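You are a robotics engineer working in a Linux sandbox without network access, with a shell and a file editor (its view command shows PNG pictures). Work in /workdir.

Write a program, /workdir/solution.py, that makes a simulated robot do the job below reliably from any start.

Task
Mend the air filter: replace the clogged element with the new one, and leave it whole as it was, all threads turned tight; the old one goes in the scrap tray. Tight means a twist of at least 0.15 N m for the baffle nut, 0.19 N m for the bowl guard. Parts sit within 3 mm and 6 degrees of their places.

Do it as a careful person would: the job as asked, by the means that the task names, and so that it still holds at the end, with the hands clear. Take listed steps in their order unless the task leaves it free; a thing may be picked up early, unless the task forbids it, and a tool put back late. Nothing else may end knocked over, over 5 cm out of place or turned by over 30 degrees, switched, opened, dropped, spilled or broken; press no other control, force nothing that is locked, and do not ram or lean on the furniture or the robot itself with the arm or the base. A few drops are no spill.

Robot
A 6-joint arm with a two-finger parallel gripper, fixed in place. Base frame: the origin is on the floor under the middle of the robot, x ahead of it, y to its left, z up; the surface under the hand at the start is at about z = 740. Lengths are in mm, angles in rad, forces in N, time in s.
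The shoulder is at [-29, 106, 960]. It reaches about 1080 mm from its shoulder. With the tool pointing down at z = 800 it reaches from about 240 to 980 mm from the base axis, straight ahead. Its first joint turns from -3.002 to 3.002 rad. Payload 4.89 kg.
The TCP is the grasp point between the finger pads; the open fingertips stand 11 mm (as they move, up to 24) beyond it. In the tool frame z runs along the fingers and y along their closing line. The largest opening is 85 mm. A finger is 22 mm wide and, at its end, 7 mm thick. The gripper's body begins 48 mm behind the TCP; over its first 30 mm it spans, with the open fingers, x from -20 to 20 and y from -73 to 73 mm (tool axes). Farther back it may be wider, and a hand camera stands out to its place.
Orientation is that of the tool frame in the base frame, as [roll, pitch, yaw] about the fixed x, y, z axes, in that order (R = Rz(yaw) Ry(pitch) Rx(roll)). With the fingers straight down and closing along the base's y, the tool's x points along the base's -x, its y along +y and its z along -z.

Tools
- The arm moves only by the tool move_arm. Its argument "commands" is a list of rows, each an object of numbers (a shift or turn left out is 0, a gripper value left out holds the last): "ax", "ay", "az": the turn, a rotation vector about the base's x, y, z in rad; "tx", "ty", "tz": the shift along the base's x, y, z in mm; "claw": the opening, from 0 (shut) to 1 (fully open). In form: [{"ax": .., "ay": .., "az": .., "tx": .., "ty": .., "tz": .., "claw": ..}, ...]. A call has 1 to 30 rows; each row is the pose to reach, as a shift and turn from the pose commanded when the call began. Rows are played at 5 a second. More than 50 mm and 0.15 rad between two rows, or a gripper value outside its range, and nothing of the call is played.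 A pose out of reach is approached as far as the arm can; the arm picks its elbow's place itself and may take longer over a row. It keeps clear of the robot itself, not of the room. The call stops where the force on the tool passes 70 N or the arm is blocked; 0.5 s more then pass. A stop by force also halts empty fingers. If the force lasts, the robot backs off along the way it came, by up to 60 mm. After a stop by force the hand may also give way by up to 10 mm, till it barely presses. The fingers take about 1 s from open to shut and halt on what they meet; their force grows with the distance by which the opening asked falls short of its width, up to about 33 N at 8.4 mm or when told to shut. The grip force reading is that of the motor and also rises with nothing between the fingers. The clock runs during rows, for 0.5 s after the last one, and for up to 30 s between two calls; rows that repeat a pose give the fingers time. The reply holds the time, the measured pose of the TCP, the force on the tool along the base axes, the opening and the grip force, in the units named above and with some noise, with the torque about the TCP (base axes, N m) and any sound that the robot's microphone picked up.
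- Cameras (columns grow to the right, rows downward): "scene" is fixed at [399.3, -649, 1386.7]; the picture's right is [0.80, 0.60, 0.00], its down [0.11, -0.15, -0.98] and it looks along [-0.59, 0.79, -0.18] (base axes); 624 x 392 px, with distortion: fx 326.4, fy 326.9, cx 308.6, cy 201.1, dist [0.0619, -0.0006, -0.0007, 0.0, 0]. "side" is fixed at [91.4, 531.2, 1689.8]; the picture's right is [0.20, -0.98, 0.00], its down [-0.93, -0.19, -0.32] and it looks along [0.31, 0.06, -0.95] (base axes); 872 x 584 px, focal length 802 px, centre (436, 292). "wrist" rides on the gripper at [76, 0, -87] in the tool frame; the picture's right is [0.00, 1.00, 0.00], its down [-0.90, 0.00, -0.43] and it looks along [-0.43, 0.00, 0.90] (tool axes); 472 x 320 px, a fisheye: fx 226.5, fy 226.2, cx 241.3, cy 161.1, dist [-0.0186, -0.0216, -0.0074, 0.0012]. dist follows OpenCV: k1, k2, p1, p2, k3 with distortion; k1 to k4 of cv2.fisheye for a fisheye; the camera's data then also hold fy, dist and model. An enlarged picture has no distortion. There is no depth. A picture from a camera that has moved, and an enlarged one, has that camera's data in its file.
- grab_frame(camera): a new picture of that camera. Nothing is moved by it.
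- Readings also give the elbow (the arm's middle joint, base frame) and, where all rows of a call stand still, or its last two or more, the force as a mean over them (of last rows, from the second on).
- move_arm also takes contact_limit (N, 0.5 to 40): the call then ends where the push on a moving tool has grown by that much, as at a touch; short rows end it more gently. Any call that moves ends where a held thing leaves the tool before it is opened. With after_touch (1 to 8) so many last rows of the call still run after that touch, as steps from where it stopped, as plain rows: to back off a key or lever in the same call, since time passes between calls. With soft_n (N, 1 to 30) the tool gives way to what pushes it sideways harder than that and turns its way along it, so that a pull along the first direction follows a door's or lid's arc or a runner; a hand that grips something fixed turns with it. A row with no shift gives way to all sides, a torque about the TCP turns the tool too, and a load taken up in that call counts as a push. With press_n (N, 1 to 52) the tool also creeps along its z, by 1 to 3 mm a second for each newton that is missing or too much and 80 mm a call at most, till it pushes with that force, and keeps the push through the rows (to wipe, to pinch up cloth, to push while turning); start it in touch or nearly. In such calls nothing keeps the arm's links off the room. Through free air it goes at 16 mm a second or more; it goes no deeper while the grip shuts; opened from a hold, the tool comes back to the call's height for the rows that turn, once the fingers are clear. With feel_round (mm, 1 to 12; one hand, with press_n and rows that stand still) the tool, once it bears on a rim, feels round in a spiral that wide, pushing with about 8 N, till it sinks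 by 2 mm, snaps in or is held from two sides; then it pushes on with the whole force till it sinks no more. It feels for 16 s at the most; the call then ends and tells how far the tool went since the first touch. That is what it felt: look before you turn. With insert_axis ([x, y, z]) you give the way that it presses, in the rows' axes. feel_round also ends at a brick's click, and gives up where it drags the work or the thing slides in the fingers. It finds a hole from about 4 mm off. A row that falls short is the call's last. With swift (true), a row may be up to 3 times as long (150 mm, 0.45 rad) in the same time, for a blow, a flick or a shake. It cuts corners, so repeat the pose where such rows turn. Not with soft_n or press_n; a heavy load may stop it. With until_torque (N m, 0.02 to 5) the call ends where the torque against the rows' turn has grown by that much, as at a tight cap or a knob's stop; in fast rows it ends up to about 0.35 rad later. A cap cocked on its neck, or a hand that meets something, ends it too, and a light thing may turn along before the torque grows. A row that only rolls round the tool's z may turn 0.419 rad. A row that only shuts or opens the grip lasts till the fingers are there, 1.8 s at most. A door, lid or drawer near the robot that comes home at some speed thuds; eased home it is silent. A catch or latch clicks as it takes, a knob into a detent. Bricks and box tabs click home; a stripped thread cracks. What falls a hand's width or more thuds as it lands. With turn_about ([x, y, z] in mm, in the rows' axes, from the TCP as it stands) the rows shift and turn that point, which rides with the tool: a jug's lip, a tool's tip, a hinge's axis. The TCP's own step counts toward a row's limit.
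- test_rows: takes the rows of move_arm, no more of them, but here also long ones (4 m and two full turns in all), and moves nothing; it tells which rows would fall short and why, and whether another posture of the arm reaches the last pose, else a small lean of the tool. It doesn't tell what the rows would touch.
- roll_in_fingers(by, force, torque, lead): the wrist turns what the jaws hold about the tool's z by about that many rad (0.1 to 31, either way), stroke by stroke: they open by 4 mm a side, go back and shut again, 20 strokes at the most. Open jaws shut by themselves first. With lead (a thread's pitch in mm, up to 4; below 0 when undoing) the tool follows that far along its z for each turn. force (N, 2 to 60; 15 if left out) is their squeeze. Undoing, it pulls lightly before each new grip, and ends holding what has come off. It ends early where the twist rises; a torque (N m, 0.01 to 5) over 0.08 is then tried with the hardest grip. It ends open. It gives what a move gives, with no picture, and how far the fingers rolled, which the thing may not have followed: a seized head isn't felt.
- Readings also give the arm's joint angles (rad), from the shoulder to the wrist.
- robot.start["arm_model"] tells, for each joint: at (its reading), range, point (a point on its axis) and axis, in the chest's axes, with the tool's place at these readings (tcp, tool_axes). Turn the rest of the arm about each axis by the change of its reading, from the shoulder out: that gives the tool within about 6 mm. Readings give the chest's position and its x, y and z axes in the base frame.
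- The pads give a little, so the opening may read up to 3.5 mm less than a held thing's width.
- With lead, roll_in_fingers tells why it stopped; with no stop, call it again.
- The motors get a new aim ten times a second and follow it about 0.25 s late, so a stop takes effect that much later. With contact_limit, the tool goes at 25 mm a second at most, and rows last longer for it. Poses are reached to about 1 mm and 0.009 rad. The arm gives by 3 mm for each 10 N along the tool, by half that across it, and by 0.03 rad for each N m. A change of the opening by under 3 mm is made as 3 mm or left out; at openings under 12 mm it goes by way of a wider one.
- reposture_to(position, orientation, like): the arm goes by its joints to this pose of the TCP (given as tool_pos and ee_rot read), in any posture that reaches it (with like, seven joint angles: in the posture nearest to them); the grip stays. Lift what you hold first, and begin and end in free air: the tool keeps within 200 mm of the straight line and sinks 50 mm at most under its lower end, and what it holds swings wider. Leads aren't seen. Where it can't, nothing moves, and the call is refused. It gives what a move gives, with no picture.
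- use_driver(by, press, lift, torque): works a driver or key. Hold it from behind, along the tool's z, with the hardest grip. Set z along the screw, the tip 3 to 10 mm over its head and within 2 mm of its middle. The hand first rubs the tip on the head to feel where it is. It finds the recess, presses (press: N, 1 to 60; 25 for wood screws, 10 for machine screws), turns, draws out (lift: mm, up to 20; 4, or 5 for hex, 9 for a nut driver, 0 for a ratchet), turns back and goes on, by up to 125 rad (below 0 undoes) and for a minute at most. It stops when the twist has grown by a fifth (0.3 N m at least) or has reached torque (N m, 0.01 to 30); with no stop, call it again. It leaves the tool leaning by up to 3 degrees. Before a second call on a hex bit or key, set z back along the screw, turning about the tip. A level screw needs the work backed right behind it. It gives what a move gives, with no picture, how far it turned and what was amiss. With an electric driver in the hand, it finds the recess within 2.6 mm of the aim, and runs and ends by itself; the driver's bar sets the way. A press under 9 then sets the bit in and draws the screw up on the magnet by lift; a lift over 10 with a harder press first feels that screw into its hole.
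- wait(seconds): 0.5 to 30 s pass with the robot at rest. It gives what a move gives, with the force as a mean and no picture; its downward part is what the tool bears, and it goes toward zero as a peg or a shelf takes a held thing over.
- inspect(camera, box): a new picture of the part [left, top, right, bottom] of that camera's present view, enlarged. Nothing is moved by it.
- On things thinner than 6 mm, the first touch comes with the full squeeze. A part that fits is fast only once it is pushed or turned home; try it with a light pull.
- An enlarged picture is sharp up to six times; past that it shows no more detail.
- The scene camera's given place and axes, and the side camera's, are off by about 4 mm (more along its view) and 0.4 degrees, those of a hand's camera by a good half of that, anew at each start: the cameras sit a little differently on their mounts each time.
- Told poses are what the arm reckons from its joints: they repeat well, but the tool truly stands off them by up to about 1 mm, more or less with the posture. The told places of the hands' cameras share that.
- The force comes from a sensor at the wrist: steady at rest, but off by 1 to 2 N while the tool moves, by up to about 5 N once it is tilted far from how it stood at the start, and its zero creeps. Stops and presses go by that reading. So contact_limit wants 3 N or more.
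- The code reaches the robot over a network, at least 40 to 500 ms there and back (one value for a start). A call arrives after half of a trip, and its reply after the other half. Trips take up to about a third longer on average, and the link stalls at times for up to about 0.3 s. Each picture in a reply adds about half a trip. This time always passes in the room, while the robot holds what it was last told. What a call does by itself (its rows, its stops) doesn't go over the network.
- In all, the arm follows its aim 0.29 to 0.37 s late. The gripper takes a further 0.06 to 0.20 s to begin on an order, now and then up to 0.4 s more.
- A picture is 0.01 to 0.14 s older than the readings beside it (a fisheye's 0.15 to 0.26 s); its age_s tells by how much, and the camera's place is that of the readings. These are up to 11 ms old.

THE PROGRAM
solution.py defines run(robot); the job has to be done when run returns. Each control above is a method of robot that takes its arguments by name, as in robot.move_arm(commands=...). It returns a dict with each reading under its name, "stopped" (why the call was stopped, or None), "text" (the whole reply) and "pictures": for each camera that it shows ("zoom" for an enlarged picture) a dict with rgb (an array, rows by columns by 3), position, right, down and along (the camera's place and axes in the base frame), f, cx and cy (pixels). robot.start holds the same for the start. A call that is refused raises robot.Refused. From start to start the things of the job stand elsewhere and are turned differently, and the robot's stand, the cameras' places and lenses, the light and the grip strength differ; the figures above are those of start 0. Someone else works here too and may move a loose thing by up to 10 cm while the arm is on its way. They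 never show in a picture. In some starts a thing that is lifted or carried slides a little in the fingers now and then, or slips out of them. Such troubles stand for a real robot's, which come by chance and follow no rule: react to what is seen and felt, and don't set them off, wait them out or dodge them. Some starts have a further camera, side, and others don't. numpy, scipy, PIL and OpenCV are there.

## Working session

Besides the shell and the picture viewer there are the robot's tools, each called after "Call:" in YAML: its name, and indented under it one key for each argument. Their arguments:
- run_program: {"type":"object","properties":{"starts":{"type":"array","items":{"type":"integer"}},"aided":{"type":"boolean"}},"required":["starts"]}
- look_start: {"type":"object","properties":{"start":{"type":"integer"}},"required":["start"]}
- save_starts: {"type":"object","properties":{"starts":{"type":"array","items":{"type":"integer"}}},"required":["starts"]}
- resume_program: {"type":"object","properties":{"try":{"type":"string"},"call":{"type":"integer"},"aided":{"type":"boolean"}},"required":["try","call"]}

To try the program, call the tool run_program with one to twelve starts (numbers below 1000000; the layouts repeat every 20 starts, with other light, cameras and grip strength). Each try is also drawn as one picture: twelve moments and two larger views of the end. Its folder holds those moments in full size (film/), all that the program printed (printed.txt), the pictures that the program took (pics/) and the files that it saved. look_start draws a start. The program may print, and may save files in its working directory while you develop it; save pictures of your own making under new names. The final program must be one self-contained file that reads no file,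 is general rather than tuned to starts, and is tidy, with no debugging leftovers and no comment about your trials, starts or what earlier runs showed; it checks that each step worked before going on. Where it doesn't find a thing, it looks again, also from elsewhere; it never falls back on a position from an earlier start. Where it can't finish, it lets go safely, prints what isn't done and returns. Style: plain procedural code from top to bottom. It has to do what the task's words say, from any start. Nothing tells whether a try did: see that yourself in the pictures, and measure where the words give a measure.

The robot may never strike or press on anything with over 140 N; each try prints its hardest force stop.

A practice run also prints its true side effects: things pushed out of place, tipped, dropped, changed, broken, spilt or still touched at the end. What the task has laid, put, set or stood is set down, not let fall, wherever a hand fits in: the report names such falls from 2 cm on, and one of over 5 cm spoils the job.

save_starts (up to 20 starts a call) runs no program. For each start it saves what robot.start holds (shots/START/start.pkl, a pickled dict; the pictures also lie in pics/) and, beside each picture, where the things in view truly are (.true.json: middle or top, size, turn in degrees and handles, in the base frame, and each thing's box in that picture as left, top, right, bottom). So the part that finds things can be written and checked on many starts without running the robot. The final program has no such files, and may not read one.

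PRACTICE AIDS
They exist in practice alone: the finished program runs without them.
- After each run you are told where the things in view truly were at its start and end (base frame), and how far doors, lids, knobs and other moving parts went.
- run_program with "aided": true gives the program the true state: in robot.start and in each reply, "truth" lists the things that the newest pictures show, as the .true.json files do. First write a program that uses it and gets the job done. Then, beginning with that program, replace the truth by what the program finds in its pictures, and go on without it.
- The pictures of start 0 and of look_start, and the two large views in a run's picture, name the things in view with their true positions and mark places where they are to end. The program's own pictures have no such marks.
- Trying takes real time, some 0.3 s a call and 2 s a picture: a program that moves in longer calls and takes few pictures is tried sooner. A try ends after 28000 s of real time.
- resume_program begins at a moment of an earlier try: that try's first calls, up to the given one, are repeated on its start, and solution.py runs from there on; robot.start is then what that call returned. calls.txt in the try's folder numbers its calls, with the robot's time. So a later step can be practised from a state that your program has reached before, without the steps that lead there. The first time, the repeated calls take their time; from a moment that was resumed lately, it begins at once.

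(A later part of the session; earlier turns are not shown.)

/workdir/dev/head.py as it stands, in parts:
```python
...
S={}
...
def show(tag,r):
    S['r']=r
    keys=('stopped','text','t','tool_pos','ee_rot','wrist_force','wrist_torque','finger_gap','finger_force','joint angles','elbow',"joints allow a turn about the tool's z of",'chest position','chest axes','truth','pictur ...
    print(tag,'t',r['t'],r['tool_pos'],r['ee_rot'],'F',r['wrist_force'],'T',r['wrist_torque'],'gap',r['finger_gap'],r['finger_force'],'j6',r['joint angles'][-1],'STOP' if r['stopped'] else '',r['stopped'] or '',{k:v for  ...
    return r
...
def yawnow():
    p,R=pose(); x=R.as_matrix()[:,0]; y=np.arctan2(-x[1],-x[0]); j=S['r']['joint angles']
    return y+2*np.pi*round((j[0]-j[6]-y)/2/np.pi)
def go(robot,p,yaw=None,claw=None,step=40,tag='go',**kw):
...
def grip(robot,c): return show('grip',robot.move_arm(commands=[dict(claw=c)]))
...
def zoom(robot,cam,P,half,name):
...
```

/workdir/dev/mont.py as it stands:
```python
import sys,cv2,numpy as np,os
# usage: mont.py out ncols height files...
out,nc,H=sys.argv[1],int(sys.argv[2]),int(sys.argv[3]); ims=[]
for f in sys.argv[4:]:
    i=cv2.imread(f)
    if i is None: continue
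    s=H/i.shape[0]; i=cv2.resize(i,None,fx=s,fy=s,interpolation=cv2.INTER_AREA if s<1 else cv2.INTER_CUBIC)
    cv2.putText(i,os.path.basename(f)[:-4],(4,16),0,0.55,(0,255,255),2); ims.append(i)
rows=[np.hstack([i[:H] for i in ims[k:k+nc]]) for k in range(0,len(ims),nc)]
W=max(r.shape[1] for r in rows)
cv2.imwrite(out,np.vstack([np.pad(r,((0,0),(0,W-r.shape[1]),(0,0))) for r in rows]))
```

```bash
cd /workdir; grep -v '^     [sfb][wio]' runs/006_start4/printed.txt | cut -c1-150| head -70 | grep -v 'clogged element .407.0, 730.0, 809\|new element .486.0, 753.0, 757' ; cd runs/006_start4; python3 ../../dev/mont.py ../../view/m.png 5 330 a.png b.png c.png e.png f.png g.png h.png j.png d.png i.png k.png m2.png; tail -3 calls.txt
```

```text
s t 368.3 [407.5, 729.0, 867.6] [-3.14, 0.008, 0.501] F [-0.3, -0.4, -0.4] T [0.05, -0.07, -0.01] gap 24.0 41.4 j6 -2.684 STOP it has come off its thr
go t 369.8 [406.8, 729.6, 899.7] [-3.138, 0.0, 0.501] F [0.0, -0.7, -0.9] T [0.1, -0.04, -0.03] gap 24.0 40.4 j6 -2.683   {}
go t 374.1 [407.5, 730.3, 899.9] [3.137, -0.002, -1.637] F [-0.3, -0.9, -0.2] T [0.13, -0.06, -0.01] gap 24.0 41.0 j6 -0.546   {}
go t 377.2 [406.3, 838.8, 900.0] [3.138, 0.004, -2.909] F [-0.1, -1.2, 0.0] T [0.16, -0.03, 0.0] gap 24.0 41.2 j6 0.799   {'out of reach, approached a
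     baffle nut [405.0, 839.0, 878.0] -78.0 1
go t 378.9 [405.4, 858.1, 784.3] [3.14, 0.005, -3.141] F [-0.5, -0.7, 0.0] T [0.1, -0.11, 0.01] gap 24.0 40.2 j6 1.042   {}
go t 379.8 [405.5, 858.0, 784.7] [3.14, 0.005, -3.14] F [-0.4, -0.6, 0.1] T [0.09, -0.1, 0.01] gap 24.0 41.0 j6 1.042   {'out of reach, approached as 
grip t 381.0 [405.5, 858.0, 784.7] [3.14, 0.005, 3.135] F [-0.6, -0.8, 0.4] T [0.11, -0.12, 0.02] gap 42.8 0.0 j6 1.051   {'mean force': [-0.3, -0.79,
go t 381.9 [406.3, 856.9, 802.9] [3.133, -0.002, -3.14] F [-0.2, -0.7, 0.1] T [0.09, -0.05, -0.02] gap 42.8 0.1 j6 1.038   {'out of reach, approached 
     baffle nut [403.0, 857.0, 748.0] -92.0 0
go t 383.0 [405.3, 855.9, 814.6] [3.133, -0.002, -3.14] F [-0.2, -0.6, -0.3] T [0.11, -0.05, -0.01] gap 42.8 0.0 j6 1.038   {'out of reach, approached
go t 384.8 [407.1, 729.5, 900.7] [3.136, 0.005, -3.14] F [-0.3, -0.3, -0.1] T [0.04, -0.06, 0.01] gap 42.8 0.0 j6 0.96   {}
     baffle nut [403.0, 857.0, 748.0] -92.0 0
go t 386.5 [407.3, 730.2, 827.5] [-3.138, -0.002, 3.135] F [-0.4, -0.6, 0.5] T [0.08, -0.08, 0.01] gap 42.8 0.1 j6 0.969   {}
grip t 388.6 [407.1, 730.0, 827.8] [-3.138, 0.0, 3.135] F [1.0, -3.0, 0.9] T [0.09, -0.07, 0.0] gap 24.8 40.2 j6 0.969   {'mean force': [0.49, -1.97, 
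go t 391.7 [407.0, 731.0, 885.6] [-3.138, 0.0, -3.14] F [-0.6, -0.4, -0.5] T [0.06, -0.11, 0.0] gap 24.8 39.9 j6 0.96   {}
     baffle nut [403.0, 857.0, 748.0] -92.0 0
     clogged element [406.0, 732.0, 867.0] -89.0 1
     baffle nut [403.0, 857.0, 748.0] -92.0 0
     clogged element [406.0, 732.0, 867.0] -89.0 1
go t 393.8 [438.2, 595.4, 885.2] [3.14, 0.002, -3.14] F [-0.2, -0.4, 0.4] T [0.02, -0.06, 0.0] gap 24.8 40.4 j6 0.812   {}
go t 395.1 [437.2, 596.6, 794.4] [3.142, 0.002, -3.14] F [-0.6, -0.8, 0.4] T [0.11, -0.11, -0.01] gap 24.8 39.6 j6 0.813   {}
go t 397.4 [438.2, 595.6, 779.5] [3.142, 0.0, -3.14] F [-0.5, -0.5, 1.2] T [0.06, -0.1, 0.01] gap 24.8 40.2 j6 0.812 STOP stopped in row 7: the force 
grip t 398.8 [438.1, 595.6, 779.5] [3.142, 0.0, -3.14] F [-0.6, -0.4, 0.9] T [0.05, -0.1, 0.02] gap 42.8 0.1 j6 0.812   {'mean force': [-0.49, -0.53, 
go t 400.3 [437.3, 596.4, 900.1] [-3.14, -0.002, 3.135] F [-0.4, 0.0, 0.1] T [-0.02, -0.06, 0.01] gap 42.8 0.1 j6 0.822   {}
     baffle nut [403.0, 857.0, 748.0] -92.0 0
     clogged element [438.0, 596.0, 761.0] -89.0 0
go t 402.0 [407.7, 730.1, 899.8] [-3.137, -0.002, -3.14] F [-0.6, -0.5, 0.0] T [0.09, -0.11, 0.0] gap 42.8 0.0 j6 0.958   {}
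     baffle nut [403.0, 857.0, 748.0] -92.0 0
     clogged element [438.0, 596.0, 761.0] -89.0 0
go t 403.7 [485.8, 752.9, 900.1] [3.138, 0.002, -3.14] F [-0.6, -0.3, 0.0] T [0.03, -0.14, 0.0] gap 42.8 0.2 j6 0.897   {}
go t 405.8 [485.9, 752.8, 775.7] [3.136, 0.003, -3.14] F [0.0, -0.1, 0.3] T [0.02, -0.02, 0.02] gap 42.8 0.1 j6 0.899   {}
grip t 407.9 [485.9, 752.8, 775.6] [3.136, 0.003, -3.14] F [0.0, -0.5, 0.2] T [0.08, -0.02, 0.01] gap 24.4 35.6 j6 0.899   {'mean force': [-0.11, -0.5
go t 409.4 [486.4, 752.9, 900.2] [-3.14, -0.003, -3.14] F [-0.8, -1.0, -0.3] T [0.13, -0.14, -0.02] gap 24.4 35.5 j6 0.897   {}
go t 410.7 [406.7, 729.8, 885.2] [-3.14, -0.002, 3.135] F [-0.3, 0.0, 0.2] T [0.0, -0.04, 0.01] gap 24.4 35.2 j6 0.969   {}
     new element [407.0, 731.0, 867.0] 124.0 1
     baffle nut [403.0, 857.0, 748.0] -92.0 0
     clogged element [438.0, 596.0, 761.0] -89.0 0
go t 415.8 [407.3, 729.8, 827.8] [3.14, 0.002, -3.142] F [-0.7, -0.7, 0.4] T [0.08, -0.1, 0.01] gap 24.4 35.1 j6 0.96 STOP stopped in row 21: the forc
     new element [408.0, 731.0, 809.0] 124.0 0
     baffle nut [403.0, 857.0, 748.0] -92.0 0
     clogged element [438.0, 596.0, 761.0] -89.0 0
grip t 417.2 [407.3, 729.8, 827.7] [3.14, 0.002, -3.142] F [-0.2, -0.6, 0.3] T [0.09, -0.04, 0.03] gap 42.4 0.0 j6 0.96   {'mean force': [-0.22, -0.71
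go t 418.3 [406.5, 730.7, 900.3] [3.14, 0.002, -3.142] F [-0.4, -0.8, -0.2] T [0.1, -0.08, -0.01] gap 42.4 0.1 j6 0.962   {}
     new element [407.0, 731.0, 809.0] 124.0 0
     baffle nut [403.0, 857.0, 748.0] -92.0 0
     clogged element [438.0, 596.0, 761.0] -89.0 0
go t 420.1 [406.8, 837.2, 899.9] [-3.142, 0.0, -3.142] F [-0.2, -0.6, 0.3] T [0.07, -0.07, 0.0] gap 42.4 0.0 j6 1.03   {'out of reach, approached as f
go t 422.3 [406.2, 858.1, 770.1] [3.14, 0.0, -3.142] F [-0.3, -0.8, 0.2] T [0.12, -0.05, 0.0] gap 42.4 0.1 j6 1.042   {}
grip t 424.0 [406.7, 858.5, 770.3] [3.138, 0.002, -3.142] F [-0.3, -0.9, 0.2] T [0.13, -0.07, 0.0] gap 24.0 40.3 j6 1.04   {'mean force': [-0.26, -0.9
go t 424.8 [406.5, 858.1, 780.7] [3.138, 0.002, -3.142] F [0.0, -0.8, -0.3] T [0.11, -0.02, 0.0] gap 24.0 41.5 j6 1.04   {'out of reach, approached as
go t 426.6 [406.9, 729.5, 880.3] [3.14, 0.002, -3.142] F [-0.5, -0.1, -0.2] T [-0.02, -0.08, -0.01] gap 24.0 41.2 j6 0.96   {}
go t 429.4 [407.3, 730.1, 864.7] [3.14, 0.0, -3.142] F [-0.2, -0.9, 0.8] T [0.14, -0.07, 0.02] gap 24.0 40.3 j6 0.96 STOP stopped in row 11: the force
     new element [407.0, 731.0, 809.0] 124.0 0
     baffle nut [404.0, 731.0, 843.0] -92.0 0
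     clogged element [438.0, 596.0, 761.0] -89.0 0
roll t 490.2 [407.8, 729.3, 863.0] [3.128, -0.01, -2.442] F [-0.1, -0.8, 0.4] T [0.1, -0.02, -0.02] gap 35.6 0.0 j6 0.255   {'mean force': [-0.13, -0.
     new element [407.0, 731.0, 809.0] 124.0 0
     baffle nut [407.0, 730.0, 838.0] 124.0 0
     clogged element [438.0, 596.0, 761.0] -89.0 0
131 543.7 s inspect
132 599.3 s roll_in_fingers
133 599.4 s inspect
```

View /workdir/view/m.png

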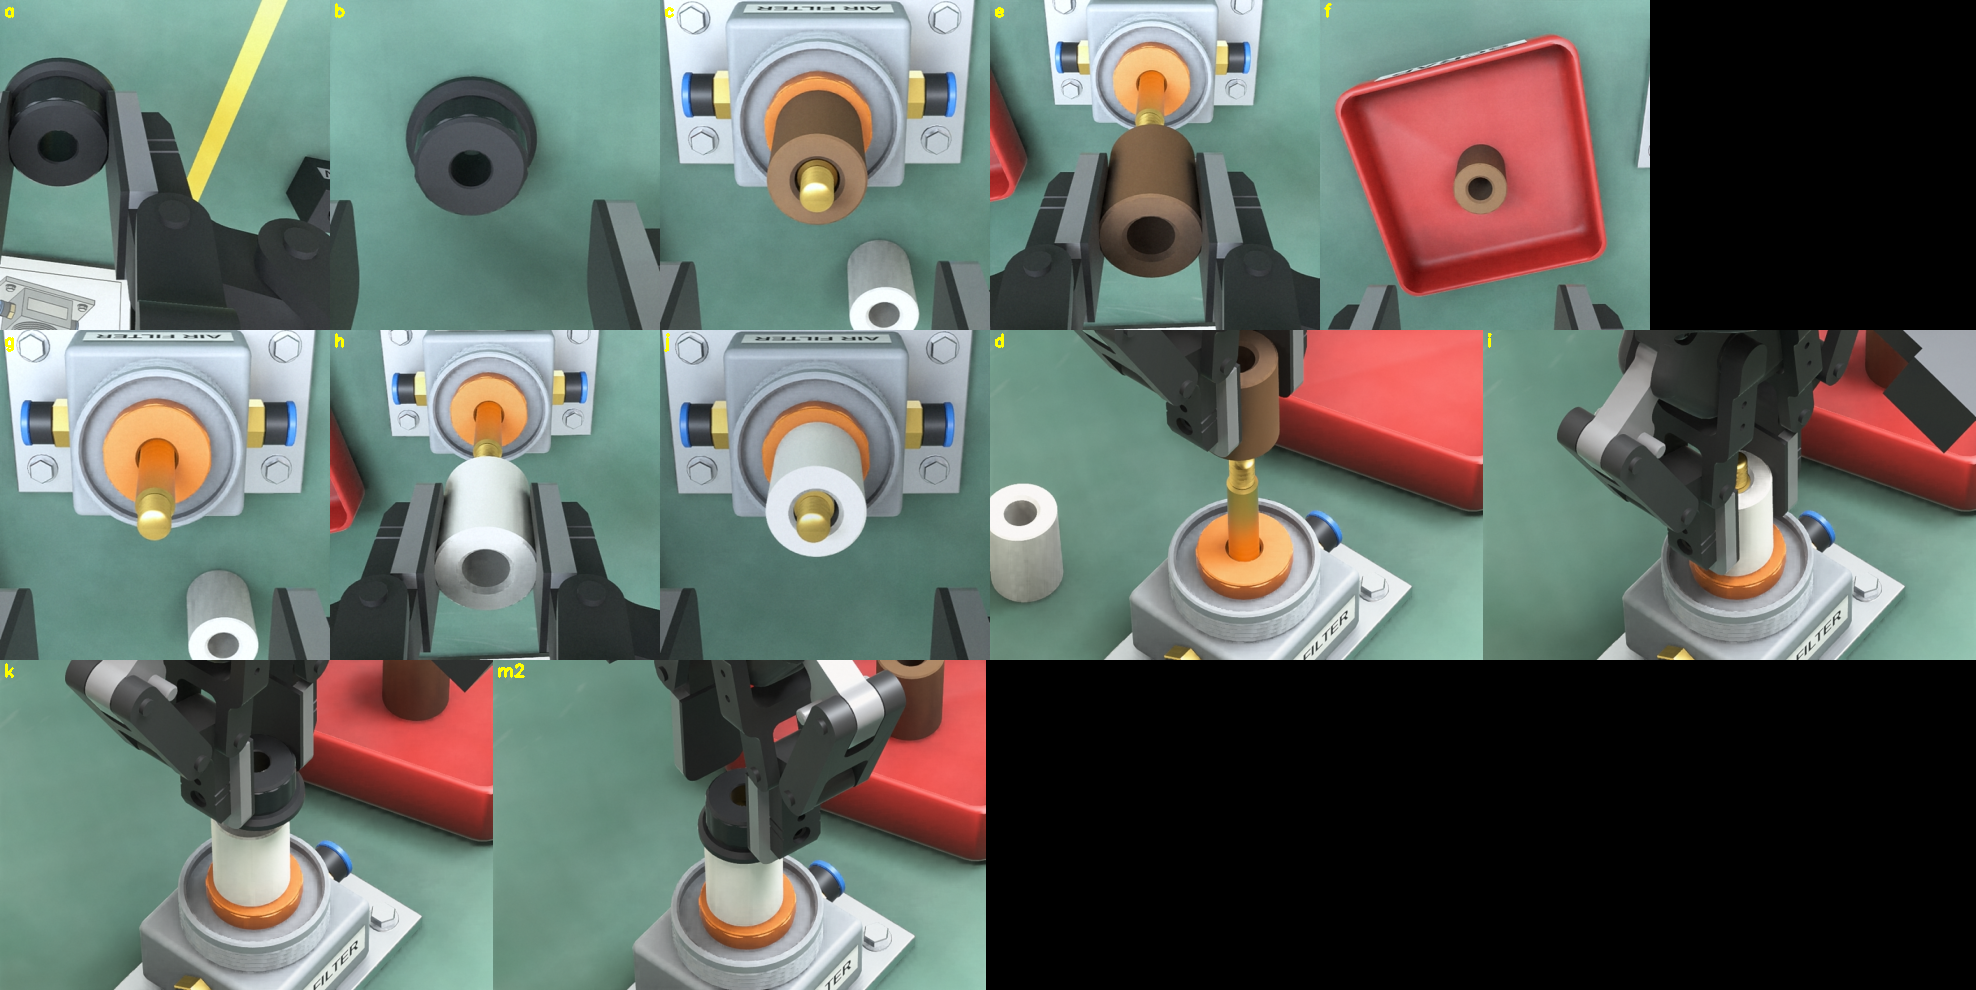

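```bash
cd /workdir; cat dev/head.py > solution.py; cat >> solution.py <<'E'
def run(robot):
    show('s',robot.start)
    X,Y=407,730
    y=yawnow()
    go(robot,[X,Y,857],y)
    show('w',robot.wait(seconds=1))
    grip(robot,0)
    for k in range(14):
        r=robot.move_arm(commands=[dict(az=-0.025),dict(az=-0.025),dict(az=-0.025)])
        t=[t for t in robot.inspect(camera='side',box=[350,360,480,510])['truth'] if t['name']=='baffle nut'] if k%4==1 else []
        S['r']=r
        print(round(yawnow()-y,3),r['wrist_torque'],r['wrist_force'],r['finger_gap'],r['finger_force'],r.get('sound'),[(a['centre'],a['yaw']) for a in t],[l for l in r['text'].split('\n')[12:]])
    grip(robot,.5)
    go(robot,[X,Y,940],0)
    go(robot,[258,731,940],0,claw=.8)
    go(robot,[258,731,804],0)
    grip(robot,.38)
    go(robot,[258,731,930],0)
    go(robot,[X,Y,930],0)
    go(robot,[X,Y,842],0,step=3,contact_limit=4)
    zoom(robot,'side',[X,Y,820],55,'a')
    grip(robot,.8)
    go(robot,[X,Y,940],0)
    go(robot,[276,829,900],0,claw=.9)
    go(robot,[276,829,812],0)
    grip(robot,.45)
    go(robot,[276,829,860],0)
    go(robot,[310,780,945],0)
    go(robot,[X,Y,945],0)
    go(robot,[X,Y,850],0,step=4,contact_limit=4)
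    zoom(robot,'side',[X,Y,820],55,'b')
    for k in range(4):
        r=show('roll',robot.roll_in_fingers(by=25,force=15,lead=2.0,torque=0.25)); 
        zoom(robot,'side',[X,Y,830],55,'m%d'%k)
        if r['stopped']: break
    y=yawnow()
    go(robot,[X,Y,850],y)
    show('w',robot.wait(seconds=1))
    grip(robot,0)
    for k in range(14):
        r=robot.move_arm(commands=[dict(az=-0.025),dict(az=-0.025),dict(az=-0.025)])
        t=[t for t in robot.inspect(camera='side',box=[350,360,480,510])['truth'] if t['name']=='bowl guard'] if k%4==1 else []
        S['r']=r
        print(round(yawnow()-y,3),r['wrist_torque'],r['wrist_force'],r['finger_gap'],r['finger_force'],r.get('sound'),[(a['centre'],a['yaw']) for a in t],[l for l in r['text'].split('\n')[12:]])
    grip(robot,1)
    go(robot,[X,Y,930],0)
E
```

```text
(no output)
```

Call:
resume_program:
  try: "006_start4"
  call: 132
  aided: true

```text
start 4: the program ran to its end; ended at 651 s after 68 calls; force stops 0; side effects: none; picture: runs/007_start4/film.png
truly, at the start (base frame, mm): swirl ring middle [407.0, 730.0, 788.0], turned -90.0 degrees; new element middle [486.0, 753.0, 757.0], turned 125.0 degrees; filter bowl middle [407.0, 730.0, 822.0], turned -90.0 degrees; bowl guard middle [407.0, 730.0, 817.0], turned -90.0 degrees; clogged element middle [407.0, 730.0, 809.0], turned -90.0 degrees; filter scrap top [438.0, 596.0, 744.0], turned -77.0 degrees; scrap tray middle [438.0, 596.0, 755.0], turned -77.0 degrees
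truly, at the end (base frame, mm): swirl ring middle [407.0, 730.0, 788.0], turned -90.0 degrees; new element middle [407.0, 730.0, 809.0], turned 124.0 degrees; filter bowl middle [407.0, 730.0, 822.0], turned -89.0 degrees; baffle nut middle [412.0, 904.0, 752.0], turned 140.0 degrees; bowl guard middle [407.0, 730.0, 817.0], turned -4.0 degrees; clogged element middle [439.0, 596.0, 761.0], turned -90.0 degrees; filter scrap top [438.0, 596.0, 744.0], turned -77.0 degrees; scrap tray middle [438.0, 596.0, 755.0], turned -77.0 degrees; air filter leaflet middle [701.0, 725.0, 873.0], turned -87.0 degrees; solenoid coil middle [427.0, 1013.0, 754.0], turned -90.0 degrees; solenoid coil middle [502.0, 1013.0, 754.0], turned -90.0 degrees; solenoid coil middle [542.0, 1103.0, 754.0], turned -90.0 degrees
3.14, 0.0, 2.477] F [-0.6, -0.7, -0.1] T [0.09, -0.12, 0.0] gap 70.0 0.1 j6 1.625   {'mean force': [-0.51, -0.67, -0.07]}
grip t 628.4 [406.6, 729.8, 850.2] [3.14, 0.0, 2.477] F [-0.6, -0.6, 0.0] T [0.08, -0.1, 0.0] gap 46.8 39.5 j6 1.625   {'mean force': [-0.61, -0.79, 0.03]}
-0.012 [0.08, -0.09, 0.35] [-0.3, -0.8, 0.5] 46.8 40.2 None [] ['chest axes: [[1.0, 0.0, 0.0], [0.0, 1.0, 0.0], [0.0, 0.0, 1.0]]']
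-0.037 [0.12, -0.09, 0.34] [-0.3, -0.9, 0.2] 47.2 40.0 None [([407.0, 730.0, 817.0], -2.0)] ['chest axes: [[1.0, 0.0, 0.0], [0.0, 1.0, 0.0], [0.0, 0.0, 1.0]]']
-0.063 [0.09, -0.1, 0.35] [-0.3, -0.8, -0.1] 47.2 40.1 None [] ['chest axes: [[1.0, 0.0, 0.0], [0.0, 1.0, 0.0], [0.0, 0.0, 1.0]]']
-0.067 [0.09, -0.07, 1.03] [0.1, -1.1, 0.2] 47.2 39.9 None [] ['chest axes: [[1.0, 0.0, 0.0], [0.0, 1.0, 0.0], [0.0, 0.0, 1.0]]']
-0.082 [0.09, -0.04, 1.21] [-0.5, -0.3, 0.2] 47.2 39.7 None [] ['chest axes: [[1.0, 0.0, 0.0], [0.0, 1.0, 0.0], [0.0, 0.0, 1.0]]']
-0.11 [0.1, -0.01, 1.19] [0.2, -0.8, 0.3] 47.2 41.2 None [([407.0, 730.0, 817.0], -4.0)] ['chest axes: [[1.0, 0.0, 0.0], [0.0, 1.0, 0.0], [0.0, 0.0, 1.0]]']
-0.147 [0.06, -0.09, 0.77] [-0.5, 0.1, 0.4] 47.2 40.7 None [] ['chest axes: [[1.0, 0.0, 0.0], [0.0, 1.0, 0.0], [0.0, 0.0, 1.0]]']
-0.175 [0.1, -0.06, 0.74] [-0.1, -1.4, 0.0] 47.2 40.7 None [] ['chest axes: [[1.0, 0.0, 0.0], [0.0, 1.0, 0.0], [0.0, 0.0, 1.0]]']
-0.197 [0.12, -0.05, 0.7] [-0.2, -0.7, 0.3] 47.2 41.0 None [] ['chest axes: [[1.0, 0.0, 0.0], [0.0, 1.0, 0.0], [0.0, 0.0, 1.0]]']
-0.226 [0.06, -0.1, 0.7] [-0.3, -0.6, -0.1] 47.2 40.6 None [([407.0, 730.0, 817.0], -4.0)] ['chest axes: [[1.0, 0.0, 0.0], [0.0, 1.0, 0.0], [0.0, 0.0, 1.0]]']
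-0.248 [0.09, -0.07, 0.66] [-0.3, -0.6, 0.1] 47.2 41.0 None [] ['chest axes: [[1.0, 0.0, 0.0], [0.0, 1.0, 0.0], [0.0, 0.0, 1.0]]']
-0.271 [0.16, -0.07, 0.82] [-0.2, -0.9, 0.4] 47.2 41.4 None [] ['chest axes: [[1.0, 0.0, 0.0], [0.0, 1.0, 0.0], [0.0, 0.0, 1.0]]']
-0.295 [0.1, -0.09, 0.94] [-0.8, 0.4, 0.3] 47.2 40.5 None [] ['chest axes: [[1.0, 0.0, 0.0], [0.0, 1.0, 0.0], [0.0, 0.0, 1.0]]']
-0.32 [0.1, -0.02, 0.94] [-1.5, 0.3, 0.2] 47.2 40.6 None [([407.0, 730.0, 817.0], -4.0)] ['chest axes: [[1.0, 0.0, 0.0], [0.0, 1.0, 0.0], [0.0, 0.0, 1.0]]']
grip t 648.5 [406.9, 730.0, 850.1] [3.141, -0.002, 2.131] F [-0.6, -0.5, 0.3] T [0.07, -0.1, 0.01] gap 85.2 0.0 j6 1.97   {'mean force': [-0.58, -0.29, 0.28]}
go t 651.0 [407.2, 730.1, 929.6] [-3.138, 0.005, 3.14] F [-0.4, -0.9, -0.2] T [0.09, -0.09, -0.01] gap 85.2 0.2 j6 0.963   {}
```

```bash
cd /workdir; grep -v '^     [snc][wel]' runs/007_start4/printed.txt | cut -c1-190
```

```text
s t 467.5 [407.0, 729.6, 854.7] [3.141, -0.007, 2.873] F [0.3, -0.3, 0.2] T [0.03, 0.02, -0.01] gap 14.4 0.0 j6 1.227 STOP the twist at the wrist rose to the torque asked for {'mean force': 
go t 468.4 [407.1, 729.4, 856.6] [-3.136, 0.002, 2.873] F [-0.1, -0.6, 0.0] T [0.09, -0.03, -0.02] gap 14.4 0.1 j6 1.23   {}
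w t 469.9 [407.0, 729.4, 856.5] [-3.136, 0.0, 2.873] F [-0.2, -0.7, -0.3] T [0.09, -0.04, -0.02] gap 14.4 0.0 j6 1.23   {'mean force': [-0.24, -0.63, -0.14]}
grip t 471.4 [407.0, 729.5, 856.5] [-3.136, 0.0, 2.873] F [-0.3, -0.5, 0.1] T [-0.08, 0.07, -0.01] gap 7.6 41.1 j6 1.23   {'mean force': [-0.28, -0.38, 0.14]}
-0.018 [0.0, 0.01, 0.31] [-0.7, -0.7, 0.5] 7.6 40.4 None [] ['chest axes: [[1.0, 0.0, 0.0], [0.0, 1.0, 0.0], [0.0, 0.0, 1.0]]']
-0.044 [0.09, -0.1, 0.27] [-0.6, -0.7, 0.0] 7.6 41.1 None [([412.0, 904.0, 752.0], 140.0)] ['chest axes: [[1.0, 0.0, 0.0], [0.0, 1.0, 0.0], [0.0, 0.0, 1.0]]']
-0.067 [0.22, -0.17, 0.2] [-0.3, -0.4, -0.2] 7.6 41.2 None [] ['chest axes: [[1.0, 0.0, 0.0], [0.0, 1.0, 0.0], [0.0, 0.0, 1.0]]']
-0.098 [0.16, 0.02, 0.22] [-0.6, -1.6, 0.4] 7.6 40.5 None [] ['chest axes: [[1.0, 0.0, 0.0], [0.0, 1.0, 0.0], [0.0, 0.0, 1.0]]']
-0.119 [0.22, -0.16, 0.21] [-0.6, -0.7, -0.5] 7.6 40.9 None [] ['chest axes: [[1.0, 0.0, 0.0], [0.0, 1.0, 0.0], [0.0, 0.0, 1.0]]']
-0.138 [-0.06, 0.06, 0.17] [-0.3, -0.8, 0.3] 7.6 40.8 None [([412.0, 904.0, 752.0], 140.0)] ['chest axes: [[1.0, 0.0, 0.0], [0.0, 1.0, 0.0], [0.0, 0.0, 1.0]]']
-0.171 [0.24, -0.15, 0.14] [-0.4, -0.6, -0.3] 7.6 40.5 None [] ['chest axes: [[1.0, 0.0, 0.0], [0.0, 1.0, 0.0], [0.0, 0.0, 1.0]]']
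-0.194 [-0.01, -0.02, 0.15] [-0.7, -1.1, 0.6] 7.6 41.0 None [] ['chest axes: [[1.0, 0.0, 0.0], [0.0, 1.0, 0.0], [0.0, 0.0, 1.0]]']
-0.217 [0.08, -0.02, 0.22] [-0.5, -1.2, 0.6] 7.6 40.0 None [] ['chest axes: [[1.0, 0.0, 0.0], [0.0, 1.0, 0.0], [0.0, 0.0, 1.0]]']
-0.243 [0.08, -0.07, 0.17] [-0.2, -0.2, -0.1] 7.6 40.4 None [([412.0, 904.0, 752.0], 140.0)] ['chest axes: [[1.0, 0.0, 0.0], [0.0, 1.0, 0.0], [0.0, 0.0, 1.0]]']
-0.269 [0.2, -0.11, 0.17] [-0.1, -0.3, -0.4] 7.6 40.8 None [] ['chest axes: [[1.0, 0.0, 0.0], [0.0, 1.0, 0.0], [0.0, 0.0, 1.0]]']
-0.292 [0.02, -0.05, 0.19] [-0.1, -0.1, -0.6] 7.6 41.2 None [] ['chest axes: [[1.0, 0.0, 0.0], [0.0, 1.0, 0.0], [0.0, 0.0, 1.0]]']
-0.314 [0.29, -0.2, 0.16] [-0.2, -0.5, -0.3] 7.6 40.9 None [] ['chest axes: [[1.0, 0.0, 0.0], [0.0, 1.0, 0.0], [0.0, 0.0, 1.0]]']
-0.346 [0.03, 0.07, 0.22] [-0.4, -1.2, 0.6] 7.6 40.4 None [([412.0, 904.0, 752.0], 140.0)] ['chest axes: [[1.0, 0.0, 0.0], [0.0, 1.0, 0.0], [0.0, 0.0, 1.0]]']
grip t 491.4 [406.9, 729.8, 856.4] [-3.136, 0.0, 2.525] F [-0.4, -0.7, 0.0] T [0.08, -0.08, -0.01] gap 42.4 0.0 j6 1.576   {'mean force': [-0.29, -0.84, -0.07]}
go t 493.2 [407.2, 730.4, 941.0] [3.135, 0.002, 3.14] F [-0.2, -1.1, -0.5] T [0.15, -0.05, -0.02] gap 42.4 0.1 j6 0.96   {}
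go t 494.7 [257.6, 730.3, 939.4] [-3.141, -0.002, 3.138] F [0.3, -0.3, -0.1] T [0.03, 0.02, -0.02] gap 68.4 0.0 j6 1.131   {}
go t 496.2 [258.5, 731.2, 804.5] [-3.14, -0.002, 3.14] F [0.0, -0.2, 0.2] T [0.04, -0.02, 0.0] gap 68.4 0.0 j6 1.131   {}
grip t 498.3 [258.4, 731.1, 804.4] [-3.14, -0.002, -3.135] F [-0.2, -0.8, 0.6] T [0.11, -0.04, -0.01] gap 39.2 31.1 j6 1.121   {'mean force': [-0.18, -0.46, 0.3]}
go t 499.8 [258.2, 730.8, 929.8] [3.138, 0.003, 3.14] F [-0.1, -0.2, -0.5] T [0.01, -0.05, -0.02] gap 39.2 31.3 j6 1.131   {}
go t 502.1 [405.8, 731.3, 929.4] [-3.138, -0.002, 3.14] F [0.0, -0.6, -0.2] T [0.07, -0.03, 0.0] gap 39.2 31.6 j6 0.965   {}
go t 508.7 [407.2, 730.0, 848.2] [3.14, 0.004, 3.14] F [-0.3, -0.8, 0.2] T [0.06, -0.08, 0.01] gap 39.2 31.3 j6 0.963 STOP stopped in row 30: the force on the tool changed by as much as was 
     filter bowl [407.0, 731.0, 822.0] -90.0 0
     baffle nut [412.0, 904.0, 752.0] 140.0 102
     bowl guard [276.0, 829.0, 779.0] 92.0 0
grip t 511.4 [407.8, 729.3, 848.4] [3.14, 0.004, 3.14] F [-0.6, -0.5, 0.3] T [0.08, -0.1, 0.01] gap 68.0 0.0 j6 0.962   {'mean force': [-0.24, -0.73, 0.26]}
go t 512.7 [407.4, 730.2, 940.4] [-3.138, -0.004, 3.14] F [-0.2, -1.0, 0.0] T [0.12, -0.05, -0.01] gap 68.0 0.1 j6 0.962   {}
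go t 515.2 [276.4, 828.3, 900.1] [3.14, 0.002, 3.138] F [-0.3, -0.6, 0.6] T [0.06, -0.07, 0.01] gap 77.2 0.0 j6 1.161   {}
go t 516.5 [275.9, 829.3, 811.7] [3.14, 0.002, -3.136] F [-0.2, -0.5, 0.1] T [0.04, -0.06, -0.01] gap 77.2 0.0 j6 1.154   {}
grip t 519.0 [275.2, 829.6, 811.6] [-3.141, 0.003, -3.135] F [0.4, -0.8, 0.9] T [0.03, -0.02, 0.0] gap 47.2 33.0 j6 1.154   {'mean force': [-0.2, -0.7, 0.62]}
go t 520.1 [275.8, 828.7, 860.1] [-3.138, -0.004, 3.138] F [-0.4, -0.7, -0.2] T [0.07, -0.08, -0.02] gap 47.2 33.2 j6 1.161   {}
go t 521.4 [310.6, 779.7, 944.7] [3.135, 0.002, -3.136] F [-0.1, -0.7, -0.4] T [0.08, -0.05, -0.02] gap 47.2 32.8 j6 1.089   {}
go t 523.2 [406.9, 730.2, 945.2] [-3.139, 0.002, 3.14] F [-0.5, -0.9, -0.6] T [0.1, -0.09, -0.03] gap 47.2 39.5 j6 0.963   {}
go t 528.7 [406.9, 729.4, 855.5] [-3.136, -0.004, 3.14] F [-0.8, -3.3, -3.6] T [-0.09, -0.11, 0.02] gap 46.8 39.6 j6 0.962 STOP stopped in row 24: the force on the tool changed by as much as
     filter bowl [407.0, 730.0, 822.0] -89.0 0
     baffle nut [412.0, 904.0, 752.0] 140.0 102
     bowl guard [407.0, 730.0, 823.0] 97.0 0
roll t 597.2 [407.5, 729.3, 853.2] [-3.135, 0.007, 1.389] F [-0.5, -0.7, 0.0] T [0.08, -0.1, -0.01] gap 69.6 0.0 j6 2.71   {'mean force': [-0.46, -0.89, 0.03], 'fingers rolled': 17.453, 'str
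     filter bowl [407.0, 730.0, 822.0] -89.0 0
     baffle nut [412.0, 904.0, 752.0] 140.0 102
     bowl guard [407.0, 730.0, 818.0] 178.0 0
roll t 623.7 [407.2, 729.6, 852.7] [3.138, -0.008, 2.477] F [-0.5, -0.4, 0.3] T [0.04, -0.11, -0.01] gap 70.0 0.0 j6 1.621 STOP the twist at the wrist rose to the torque asked for {'mean for
     filter bowl [407.0, 730.0, 822.0] -89.0 0
     baffle nut [412.0, 904.0, 752.0] 140.0 102
     bowl guard [407.0, 730.0, 817.0] 0.0 0
go t 624.7 [406.6, 730.0, 849.8] [3.14, 0.0, 2.477] F [-0.8, -0.2, -0.5] T [0.03, -0.14, 0.01] gap 70.0 0.2 j6 1.625   {}
w t 626.3 [406.7, 730.0, 850.0] [3.14, 0.0, 2.477] F [-0.6, -0.7, -0.1] T [0.09, -0.12, 0.0] gap 70.0 0.1 j6 1.625   {'mean force': [-0.51, -0.67, -0.07]}
grip t 628.4 [406.6, 729.8, 850.2] [3.14, 0.0, 2.477] F [-0.6, -0.6, 0.0] T [0.08, -0.1, 0.0] gap 46.8 39.5 j6 1.625   {'mean force': [-0.61, -0.79, 0.03]}
-0.012 [0.08, -0.09, 0.35] [-0.3, -0.8, 0.5] 46.8 40.2 None [] ['chest axes: [[1.0, 0.0, 0.0], [0.0, 1.0, 0.0], [0.0, 0.0, 1.0]]']
-0.037 [0.12, -0.09, 0.34] [-0.3, -0.9, 0.2] 47.2 40.0 None [([407.0, 730.0, 817.0], -2.0)] ['chest axes: [[1.0, 0.0, 0.0], [0.0, 1.0, 0.0], [0.0, 0.0, 1.0]]']
-0.063 [0.09, -0.1, 0.35] [-0.3, -0.8, -0.1] 47.2 40.1 None [] ['chest axes: [[1.0, 0.0, 0.0], [0.0, 1.0, 0.0], [0.0, 0.0, 1.0]]']
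-0.067 [0.09, -0.07, 1.03] [0.1, -1.1, 0.2] 47.2 39.9 None [] ['chest axes: [[1.0, 0.0, 0.0], [0.0, 1.0, 0.0], [0.0, 0.0, 1.0]]']
-0.082 [0.09, -0.04, 1.21] [-0.5, -0.3, 0.2] 47.2 39.7 None [] ['chest axes: [[1.0, 0.0, 0.0], [0.0, 1.0, 0.0], [0.0, 0.0, 1.0]]']
-0.11 [0.1, -0.01, 1.19] [0.2, -0.8, 0.3] 47.2 41.2 None [([407.0, 730.0, 817.0], -4.0)] ['chest axes: [[1.0, 0.0, 0.0], [0.0, 1.0, 0.0], [0.0, 0.0, 1.0]]']
-0.147 [0.06, -0.09, 0.77] [-0.5, 0.1, 0.4] 47.2 40.7 None [] ['chest axes: [[1.0, 0.0, 0.0], [0.0, 1.0, 0.0], [0.0, 0.0, 1.0]]']
-0.175 [0.1, -0.06, 0.74] [-0.1, -1.4, 0.0] 47.2 40.7 None [] ['chest axes: [[1.0, 0.0, 0.0], [0.0, 1.0, 0.0], [0.0, 0.0, 1.0]]']
-0.197 [0.12, -0.05, 0.7] [-0.2, -0.7, 0.3] 47.2 41.0 None [] ['chest axes: [[1.0, 0.0, 0.0], [0.0, 1.0, 0.0], [0.0, 0.0, 1.0]]']
-0.226 [0.06, -0.1, 0.7] [-0.3, -0.6, -0.1] 47.2 40.6 None [([407.0, 730.0, 817.0], -4.0)] ['chest axes: [[1.0, 0.0, 0.0], [0.0, 1.0, 0.0], [0.0, 0.0, 1.0]]']
-0.248 [0.09, -0.07, 0.66] [-0.3, -0.6, 0.1] 47.2 41.0 None [] ['chest axes: [[1.0, 0.0, 0.0], [0.0, 1.0, 0.0], [0.0, 0.0, 1.0]]']
-0.271 [0.16, -0.07, 0.82] [-0.2, -0.9, 0.4] 47.2 41.4 None [] ['chest axes: [[1.0, 0.0, 0.0], [0.0, 1.0, 0.0], [0.0, 0.0, 1.0]]']
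-0.295 [0.1, -0.09, 0.94] [-0.8, 0.4, 0.3] 47.2 40.5 None [] ['chest axes: [[1.0, 0.0, 0.0], [0.0, 1.0, 0.0], [0.0, 0.0, 1.0]]']
-0.32 [0.1, -0.02, 0.94] [-1.5, 0.3, 0.2] 47.2 40.6 None [([407.0, 730.0, 817.0], -4.0)] ['chest axes: [[1.0, 0.0, 0.0], [0.0, 1.0, 0.0], [0.0, 0.0, 1.0]]']
grip t 648.5 [406.9, 730.0, 850.1] [3.141, -0.002, 2.131] F [-0.6, -0.5, 0.3] T [0.07, -0.1, 0.01] gap 85.2 0.0 j6 1.97   {'mean force': [-0.58, -0.29, 0.28]}
go t 651.0 [407.2, 730.1, 929.6] [-3.138, 0.005, 3.14] F [-0.4, -0.9, -0.2] T [0.09, -0.09, -0.01] gap 85.2 0.2 j6 0.963   {}
```

Call:
save_starts:
  starts: [20,21,22,23,24,25,26,27,28,29,30,31,32,33,34,35,36,37,38,39]

```text
shots/20: start.pkl, pics/000_scene.true.json, pics/000_wrist.true.json, pics/000_side.true.json
shots/21: start.pkl, pics/000_scene.true.json, pics/000_wrist.true.json, pics/000_side.true.json
shots/22: start.pkl, pics/000_scene.true.json, pics/000_wrist.true.json, pics/000_side.true.json
shots/23: start.pkl, pics/000_scene.true.json, pics/000_wrist.true.json, pics/000_side.true.json
shots/24: start.pkl, pics/000_scene.true.json, pics/000_wrist.true.json, pics/000_side.true.json
shots/25: start.pkl, pics/000_scene.true.json, pics/000_wrist.true.json, pics/000_side.true.json
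shots/26: start.pkl, pics/000_scene.true.json, pics/000_wrist.true.json, pics/000_side.true.json
shots/27: start.pkl, pics/000_scene.true.json, pics/000_wrist.true.json, pics/000_side.true.json
shots/28: start.pkl, pics/000_scene.true.json, pics/000_wrist.true.json, pics/000_side.true.json
shots/29: start.pkl, pics/000_scene.true.json, pics/000_wrist.true.json, pics/000_side.true.json
shots/30: start.pkl, pics/000_scene.true.json, pics/000_wrist.true.json, pics/000_side.true.json
shots/31: start.pkl, pics/000_scene.true.json, pics/000_wrist.true.json, pics/000_side.true.json
shots/32: start.pkl, pics/000_scene.true.json, pics/000_wrist.true.json, pics/000_side.true.json
shots/33: start.pkl, pics/000_scene.true.json, pics/000_wrist.true.json, pics/000_side.true.json
shots/34: start.pkl, pics/000_scene.true.json, pics/000_wrist.true.json, pics/000_side.true.json
shots/35: start.pkl, pics/000_scene.true.json, pics/000_wrist.true.json, pics/000_side.true.json
shots/36: start.pkl, pics/000_scene.true.json, pics/000_wrist.true.json, pics/000_side.true.json
shots/37: start.pkl, pics/000_scene.true.json, pics/000_wrist.true.json, pics/000_side.true.json
shots/38: start.pkl, pics/000_scene.true.json, pics/000_wrist.true.json, pics/000_side.true.json
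shots/39: start.pkl, pics/000_scene.true.json, pics/000_wrist.true.json, pics/000_side.true.json
```

```bash
cd /workdir; python3 -c "
import pickle,json,glob,cv2,numpy as np
for s in list(range(0,40)):
    d=pickle.load(open(f'shots/{s}/start.pkl','rb'))
    T={}
    for f in glob.glob(f'shots/{s}/pics/*.true.json'):
        for t in json.load(open(f))['things']: T[t['name']]=t
    m=d['arm_model']; b=np.array(m['point'][0][:2])
    g=np.array(T['bowl guard']['centre'][:2]) if 'bowl guard' in T else np.zeros(2); e=np.array(T['new element']['centre'][:2]) if 'new element' in T else np.zeros(2)
    w=d['pictures']['wrist']
    print(s,len(d['pictures']),d['tool_pos'],b,g,e,'r',np.hypot(*(g-b)).round(),np.hypot(*(e-b)).round(),'d',np.hypot(*(e-g)).round(),(w['position']-d['tool_pos']).round(1),w['cx'],w['cy'])
"
```

```text
0 3 [350.5, 419.0, 1050.2] [60.  0.] [357. 680.] [506. 685.] r 742.0 817.0 d 149.0 [-75.8   0.5  86.8] 241.3 161.1
1 3 [-22.5, 500.2, 1074.0] [60.  0.] [357. 730.] [428. 658.] r 788.0 754.0 d 101.0 [-75.6  -0.4  87.2] 241.3 161.1
2 3 [391.2, 300.3, 1123.9] [60.  0.] [357. 780.] [274. 762.] r 835.0 791.0 d 85.0 [-75.9  -0.1  87.3] 241.3 161.1
3 3 [631.6, 69.6, 1107.8] [60.  0.] [ 630. -407.] [ 781. -400.] r 700.0 825.0 d 151.0 [-75.5   0.1  87.3] 241.3 161.1
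4 3 [291.2, 538.9, 1095.2] [60.  0.] [407. 730.] [486. 753.] r 808.0 865.0 d 82.0 [-75.4  -0.3  87.1] 241.3 161.1
5 3 [102.0, 543.8, 1094.4] [60.  0.] [357. 630.] [388. 797.] r 696.0 862.0 d 170.0 [-75.5   0.3  87. ] 241.3 161.1
6 3 [204.0, 529.9, 1049.3] [60.  0.] [357. 680.] [238. 705.] r 742.0 727.0 d 122.0 [-75.4  -0.3  87.2] 241.3 161.1
7 3 [445.4, 398.4, 1067.8] [60.  0.] [407. 630.] [494. 701.] r 719.0 824.0 d 112.0 [-75.8  -0.4  87.1] 241.3 161.1
8 3 [69.3, 582.0, 1065.3] [60.  0.] [407. 730.] [462. 840.] r 808.0 931.0 d 123.0 [-75.7   0.4  87.1] 241.3 161.1
9 3 [-56.0, 478.8, 1045.4] [60.  0.] [357. 780.] [433. 730.] r 835.0 820.0 d 91.0 [-74.9  -0.2  87.2] 241.3 161.1
10 3 [561.8, 155.4, 1072.7] [60.  0.] [357. 630.] [295. 511.] r 696.0 562.0 d 134.0 [-76.2  -0.6  87.2] 241.3 161.1
11 3 [248.1, 491.4, 1045.8] [60.  0.] [357. 630.] [466. 561.] r 696.0 693.0 d 129.0 [-75.4  -0.2  87.1] 241.3 161.1
12 3 [363.0, 441.9, 1076.1] [60.  0.] [357. 780.] [229. 840.] r 835.0 857.0 d 141.0 [-76.2  -0.4  87. ] 241.3 161.1
13 3 [440.9, 180.7, 1047.1] [60.  0.] [357. 680.] [225. 788.] r 742.0 805.0 d 171.0 [-76.    0.4  87. ] 241.3 161.1
14 3 [107.8, 459.3, 1109.3] [60.  0.] [357. 780.] [252. 755.] r 835.0 779.0 d 108.0 [-76.2   0.2  87.1] 241.3 161.1
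15 3 [218.5, -407.4, 1138.9] [60.  0.] [ 580. -557.] [ 719. -538.] r 762.0 851.0 d 140.0 [-75.8  -0.5  87. ] 241.3 161.1
16 3 [406.0, 405.6, 1080.9] [60.  0.] [357. 580.] [198. 635.] r 652.0 650.0 d 168.0 [-76.1   0.1  87.3] 241.3 161.1
17 3 [224.1, 377.9, 1110.9] [60.  0.] [407. 730.] [383. 896.] r 808.0 952.0 d 168.0 [-75.9  -0.3  87. ] 241.3 161.1
18 3 [-19.5, 620.9, 1040.6] [60.  0.] [357. 780.] [215. 796.] r 835.0 811.0 d 143.0 [-75.8   0.1  87.2] 241.3 161.1
19 3 [362.3, 469.3, 1145.0] [60.  0.] [357. 730.] [366. 602.] r 788.0 675.0 d 128.0 [-75.8   0.   87.1] 241.3 161.1
20 3 [320.6, 455.4, 1076.5] [60.  0.] [357. 680.] [506. 685.] r 742.0 817.0 d 149.0 [-75.8   0.1  87. ] 241.3 161.1
21 3 [535.2, 347.5, 1035.7] [60.  0.] [357. 730.] [428. 658.] r 788.0 754.0 d 101.0 [-75.7  -0.3  87.4] 241.3 161.1
22 3 [446.4, 205.2, 1080.2] [60.  0.] [357. 780.] [274. 762.] r 835.0 791.0 d 85.0 [-76.    0.4  86.9] 241.3 161.1
23 3 [227.1, -466.4, 1098.7] [60.  0.] [ 630. -407.] [ 781. -400.] r 700.0 825.0 d 151.0 [-75.3   0.6  87.1] 241.3 161.1
24 3 [141.9, 472.2, 1040.9] [60.  0.] [407. 730.] [486. 753.] r 808.0 865.0 d 82.0 [-75.6  -0.1  86.9] 241.3 161.1
25 3 [47.7, 532.2, 1086.1] [60.  0.] [357. 630.] [388. 797.] r 696.0 862.0 d 170.0 [-76.2  -0.2  87. ] 241.3 161.1
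26 3 [252.8, 471.8, 1035.9] [60.  0.] [357. 680.] [238. 705.] r 742.0 727.0 d 122.0 [-75.1   0.1  87.3] 241.3 161.1
27 3 [-40.0, 489.9, 1126.4] [60.  0.] [407. 630.] [494. 701.] r 719.0 824.0 d 112.0 [-75.6   0.2  87.4] 241.3 161.1
28 3 [-28.5, 559.7, 1124.7] [60.  0.] [407. 730.] [462. 840.] r 808.0 931.0 d 123.0 [-75.1   0.2  87.1] 241.3 161.1
29 3 [409.4, 333.7, 1142.6] [60.  0.] [357. 780.] [433. 730.] r 835.0 820.0 d 91.0 [-76.2   0.2  87.2] 241.3 161.1
30 3 [462.8, 419.7, 1103.0] [60.  0.] [357. 630.] [295. 511.] r 696.0 562.0 d 134.0 [-75.3   0.3  87.2] 241.3 161.1
31 3 [537.1, 206.6, 1080.9] [60.  0.] [357. 630.] [466. 561.] r 696.0 693.0 d 129.0 [-76.   -0.1  87.3] 241.3 161.1
32 3 [-109.8, 549.3, 1123.9] [60.  0.] [357. 780.] [228. 840.] r 835.0 857.0 d 142.0 [-75.4  -0.8  87.3] 241.3 161.1
33 3 [-112.6, 426.3, 1061.8] [60.  0.] [357. 680.] [224. 788.] r 742.0 805.0 d 171.0 [-75.3   0.   87.2] 241.3 161.1
34 3 [279.3, 330.2, 1123.9] [60.  0.] [357. 780.] [252. 755.] r 835.0 779.0 d 108.0 [-75.9  -0.1  87.2] 241.3 161.1
35 3 [521.0, -140.9, 1080.5] [60.  0.] [ 580. -557.] [ 719. -538.] r 762.0 851.0 d 140.0 [-75.5  -0.3  87.2] 241.3 161.1
36 3 [-7.3, 519.5, 1107.1] [60.  0.] [357. 580.] [198. 635.] r 652.0 650.0 d 168.0 [-75.6   0.3  87. ] 241.3 161.1
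37 3 [26.0, 483.7, 1123.9] [60.  0.] [407. 730.] [383. 896.] r 808.0 952.0 d 168.0 [-75.8  -0.3  87.4] 241.3 161.1
38 3 [-159.1, 518.6, 1070.8] [60.  0.] [357. 780.] [215. 796.] r 835.0 811.0 d 143.0 [-75.8   0.6  87.1] 241.3 161.1
39 3 [321.0, 332.2, 1052.4] [60.  0.] [357. 730.] [366. 602.] r 788.0 675.0 d 128.0 [-75.7   0.3  87.1] 241.3 161.1
```

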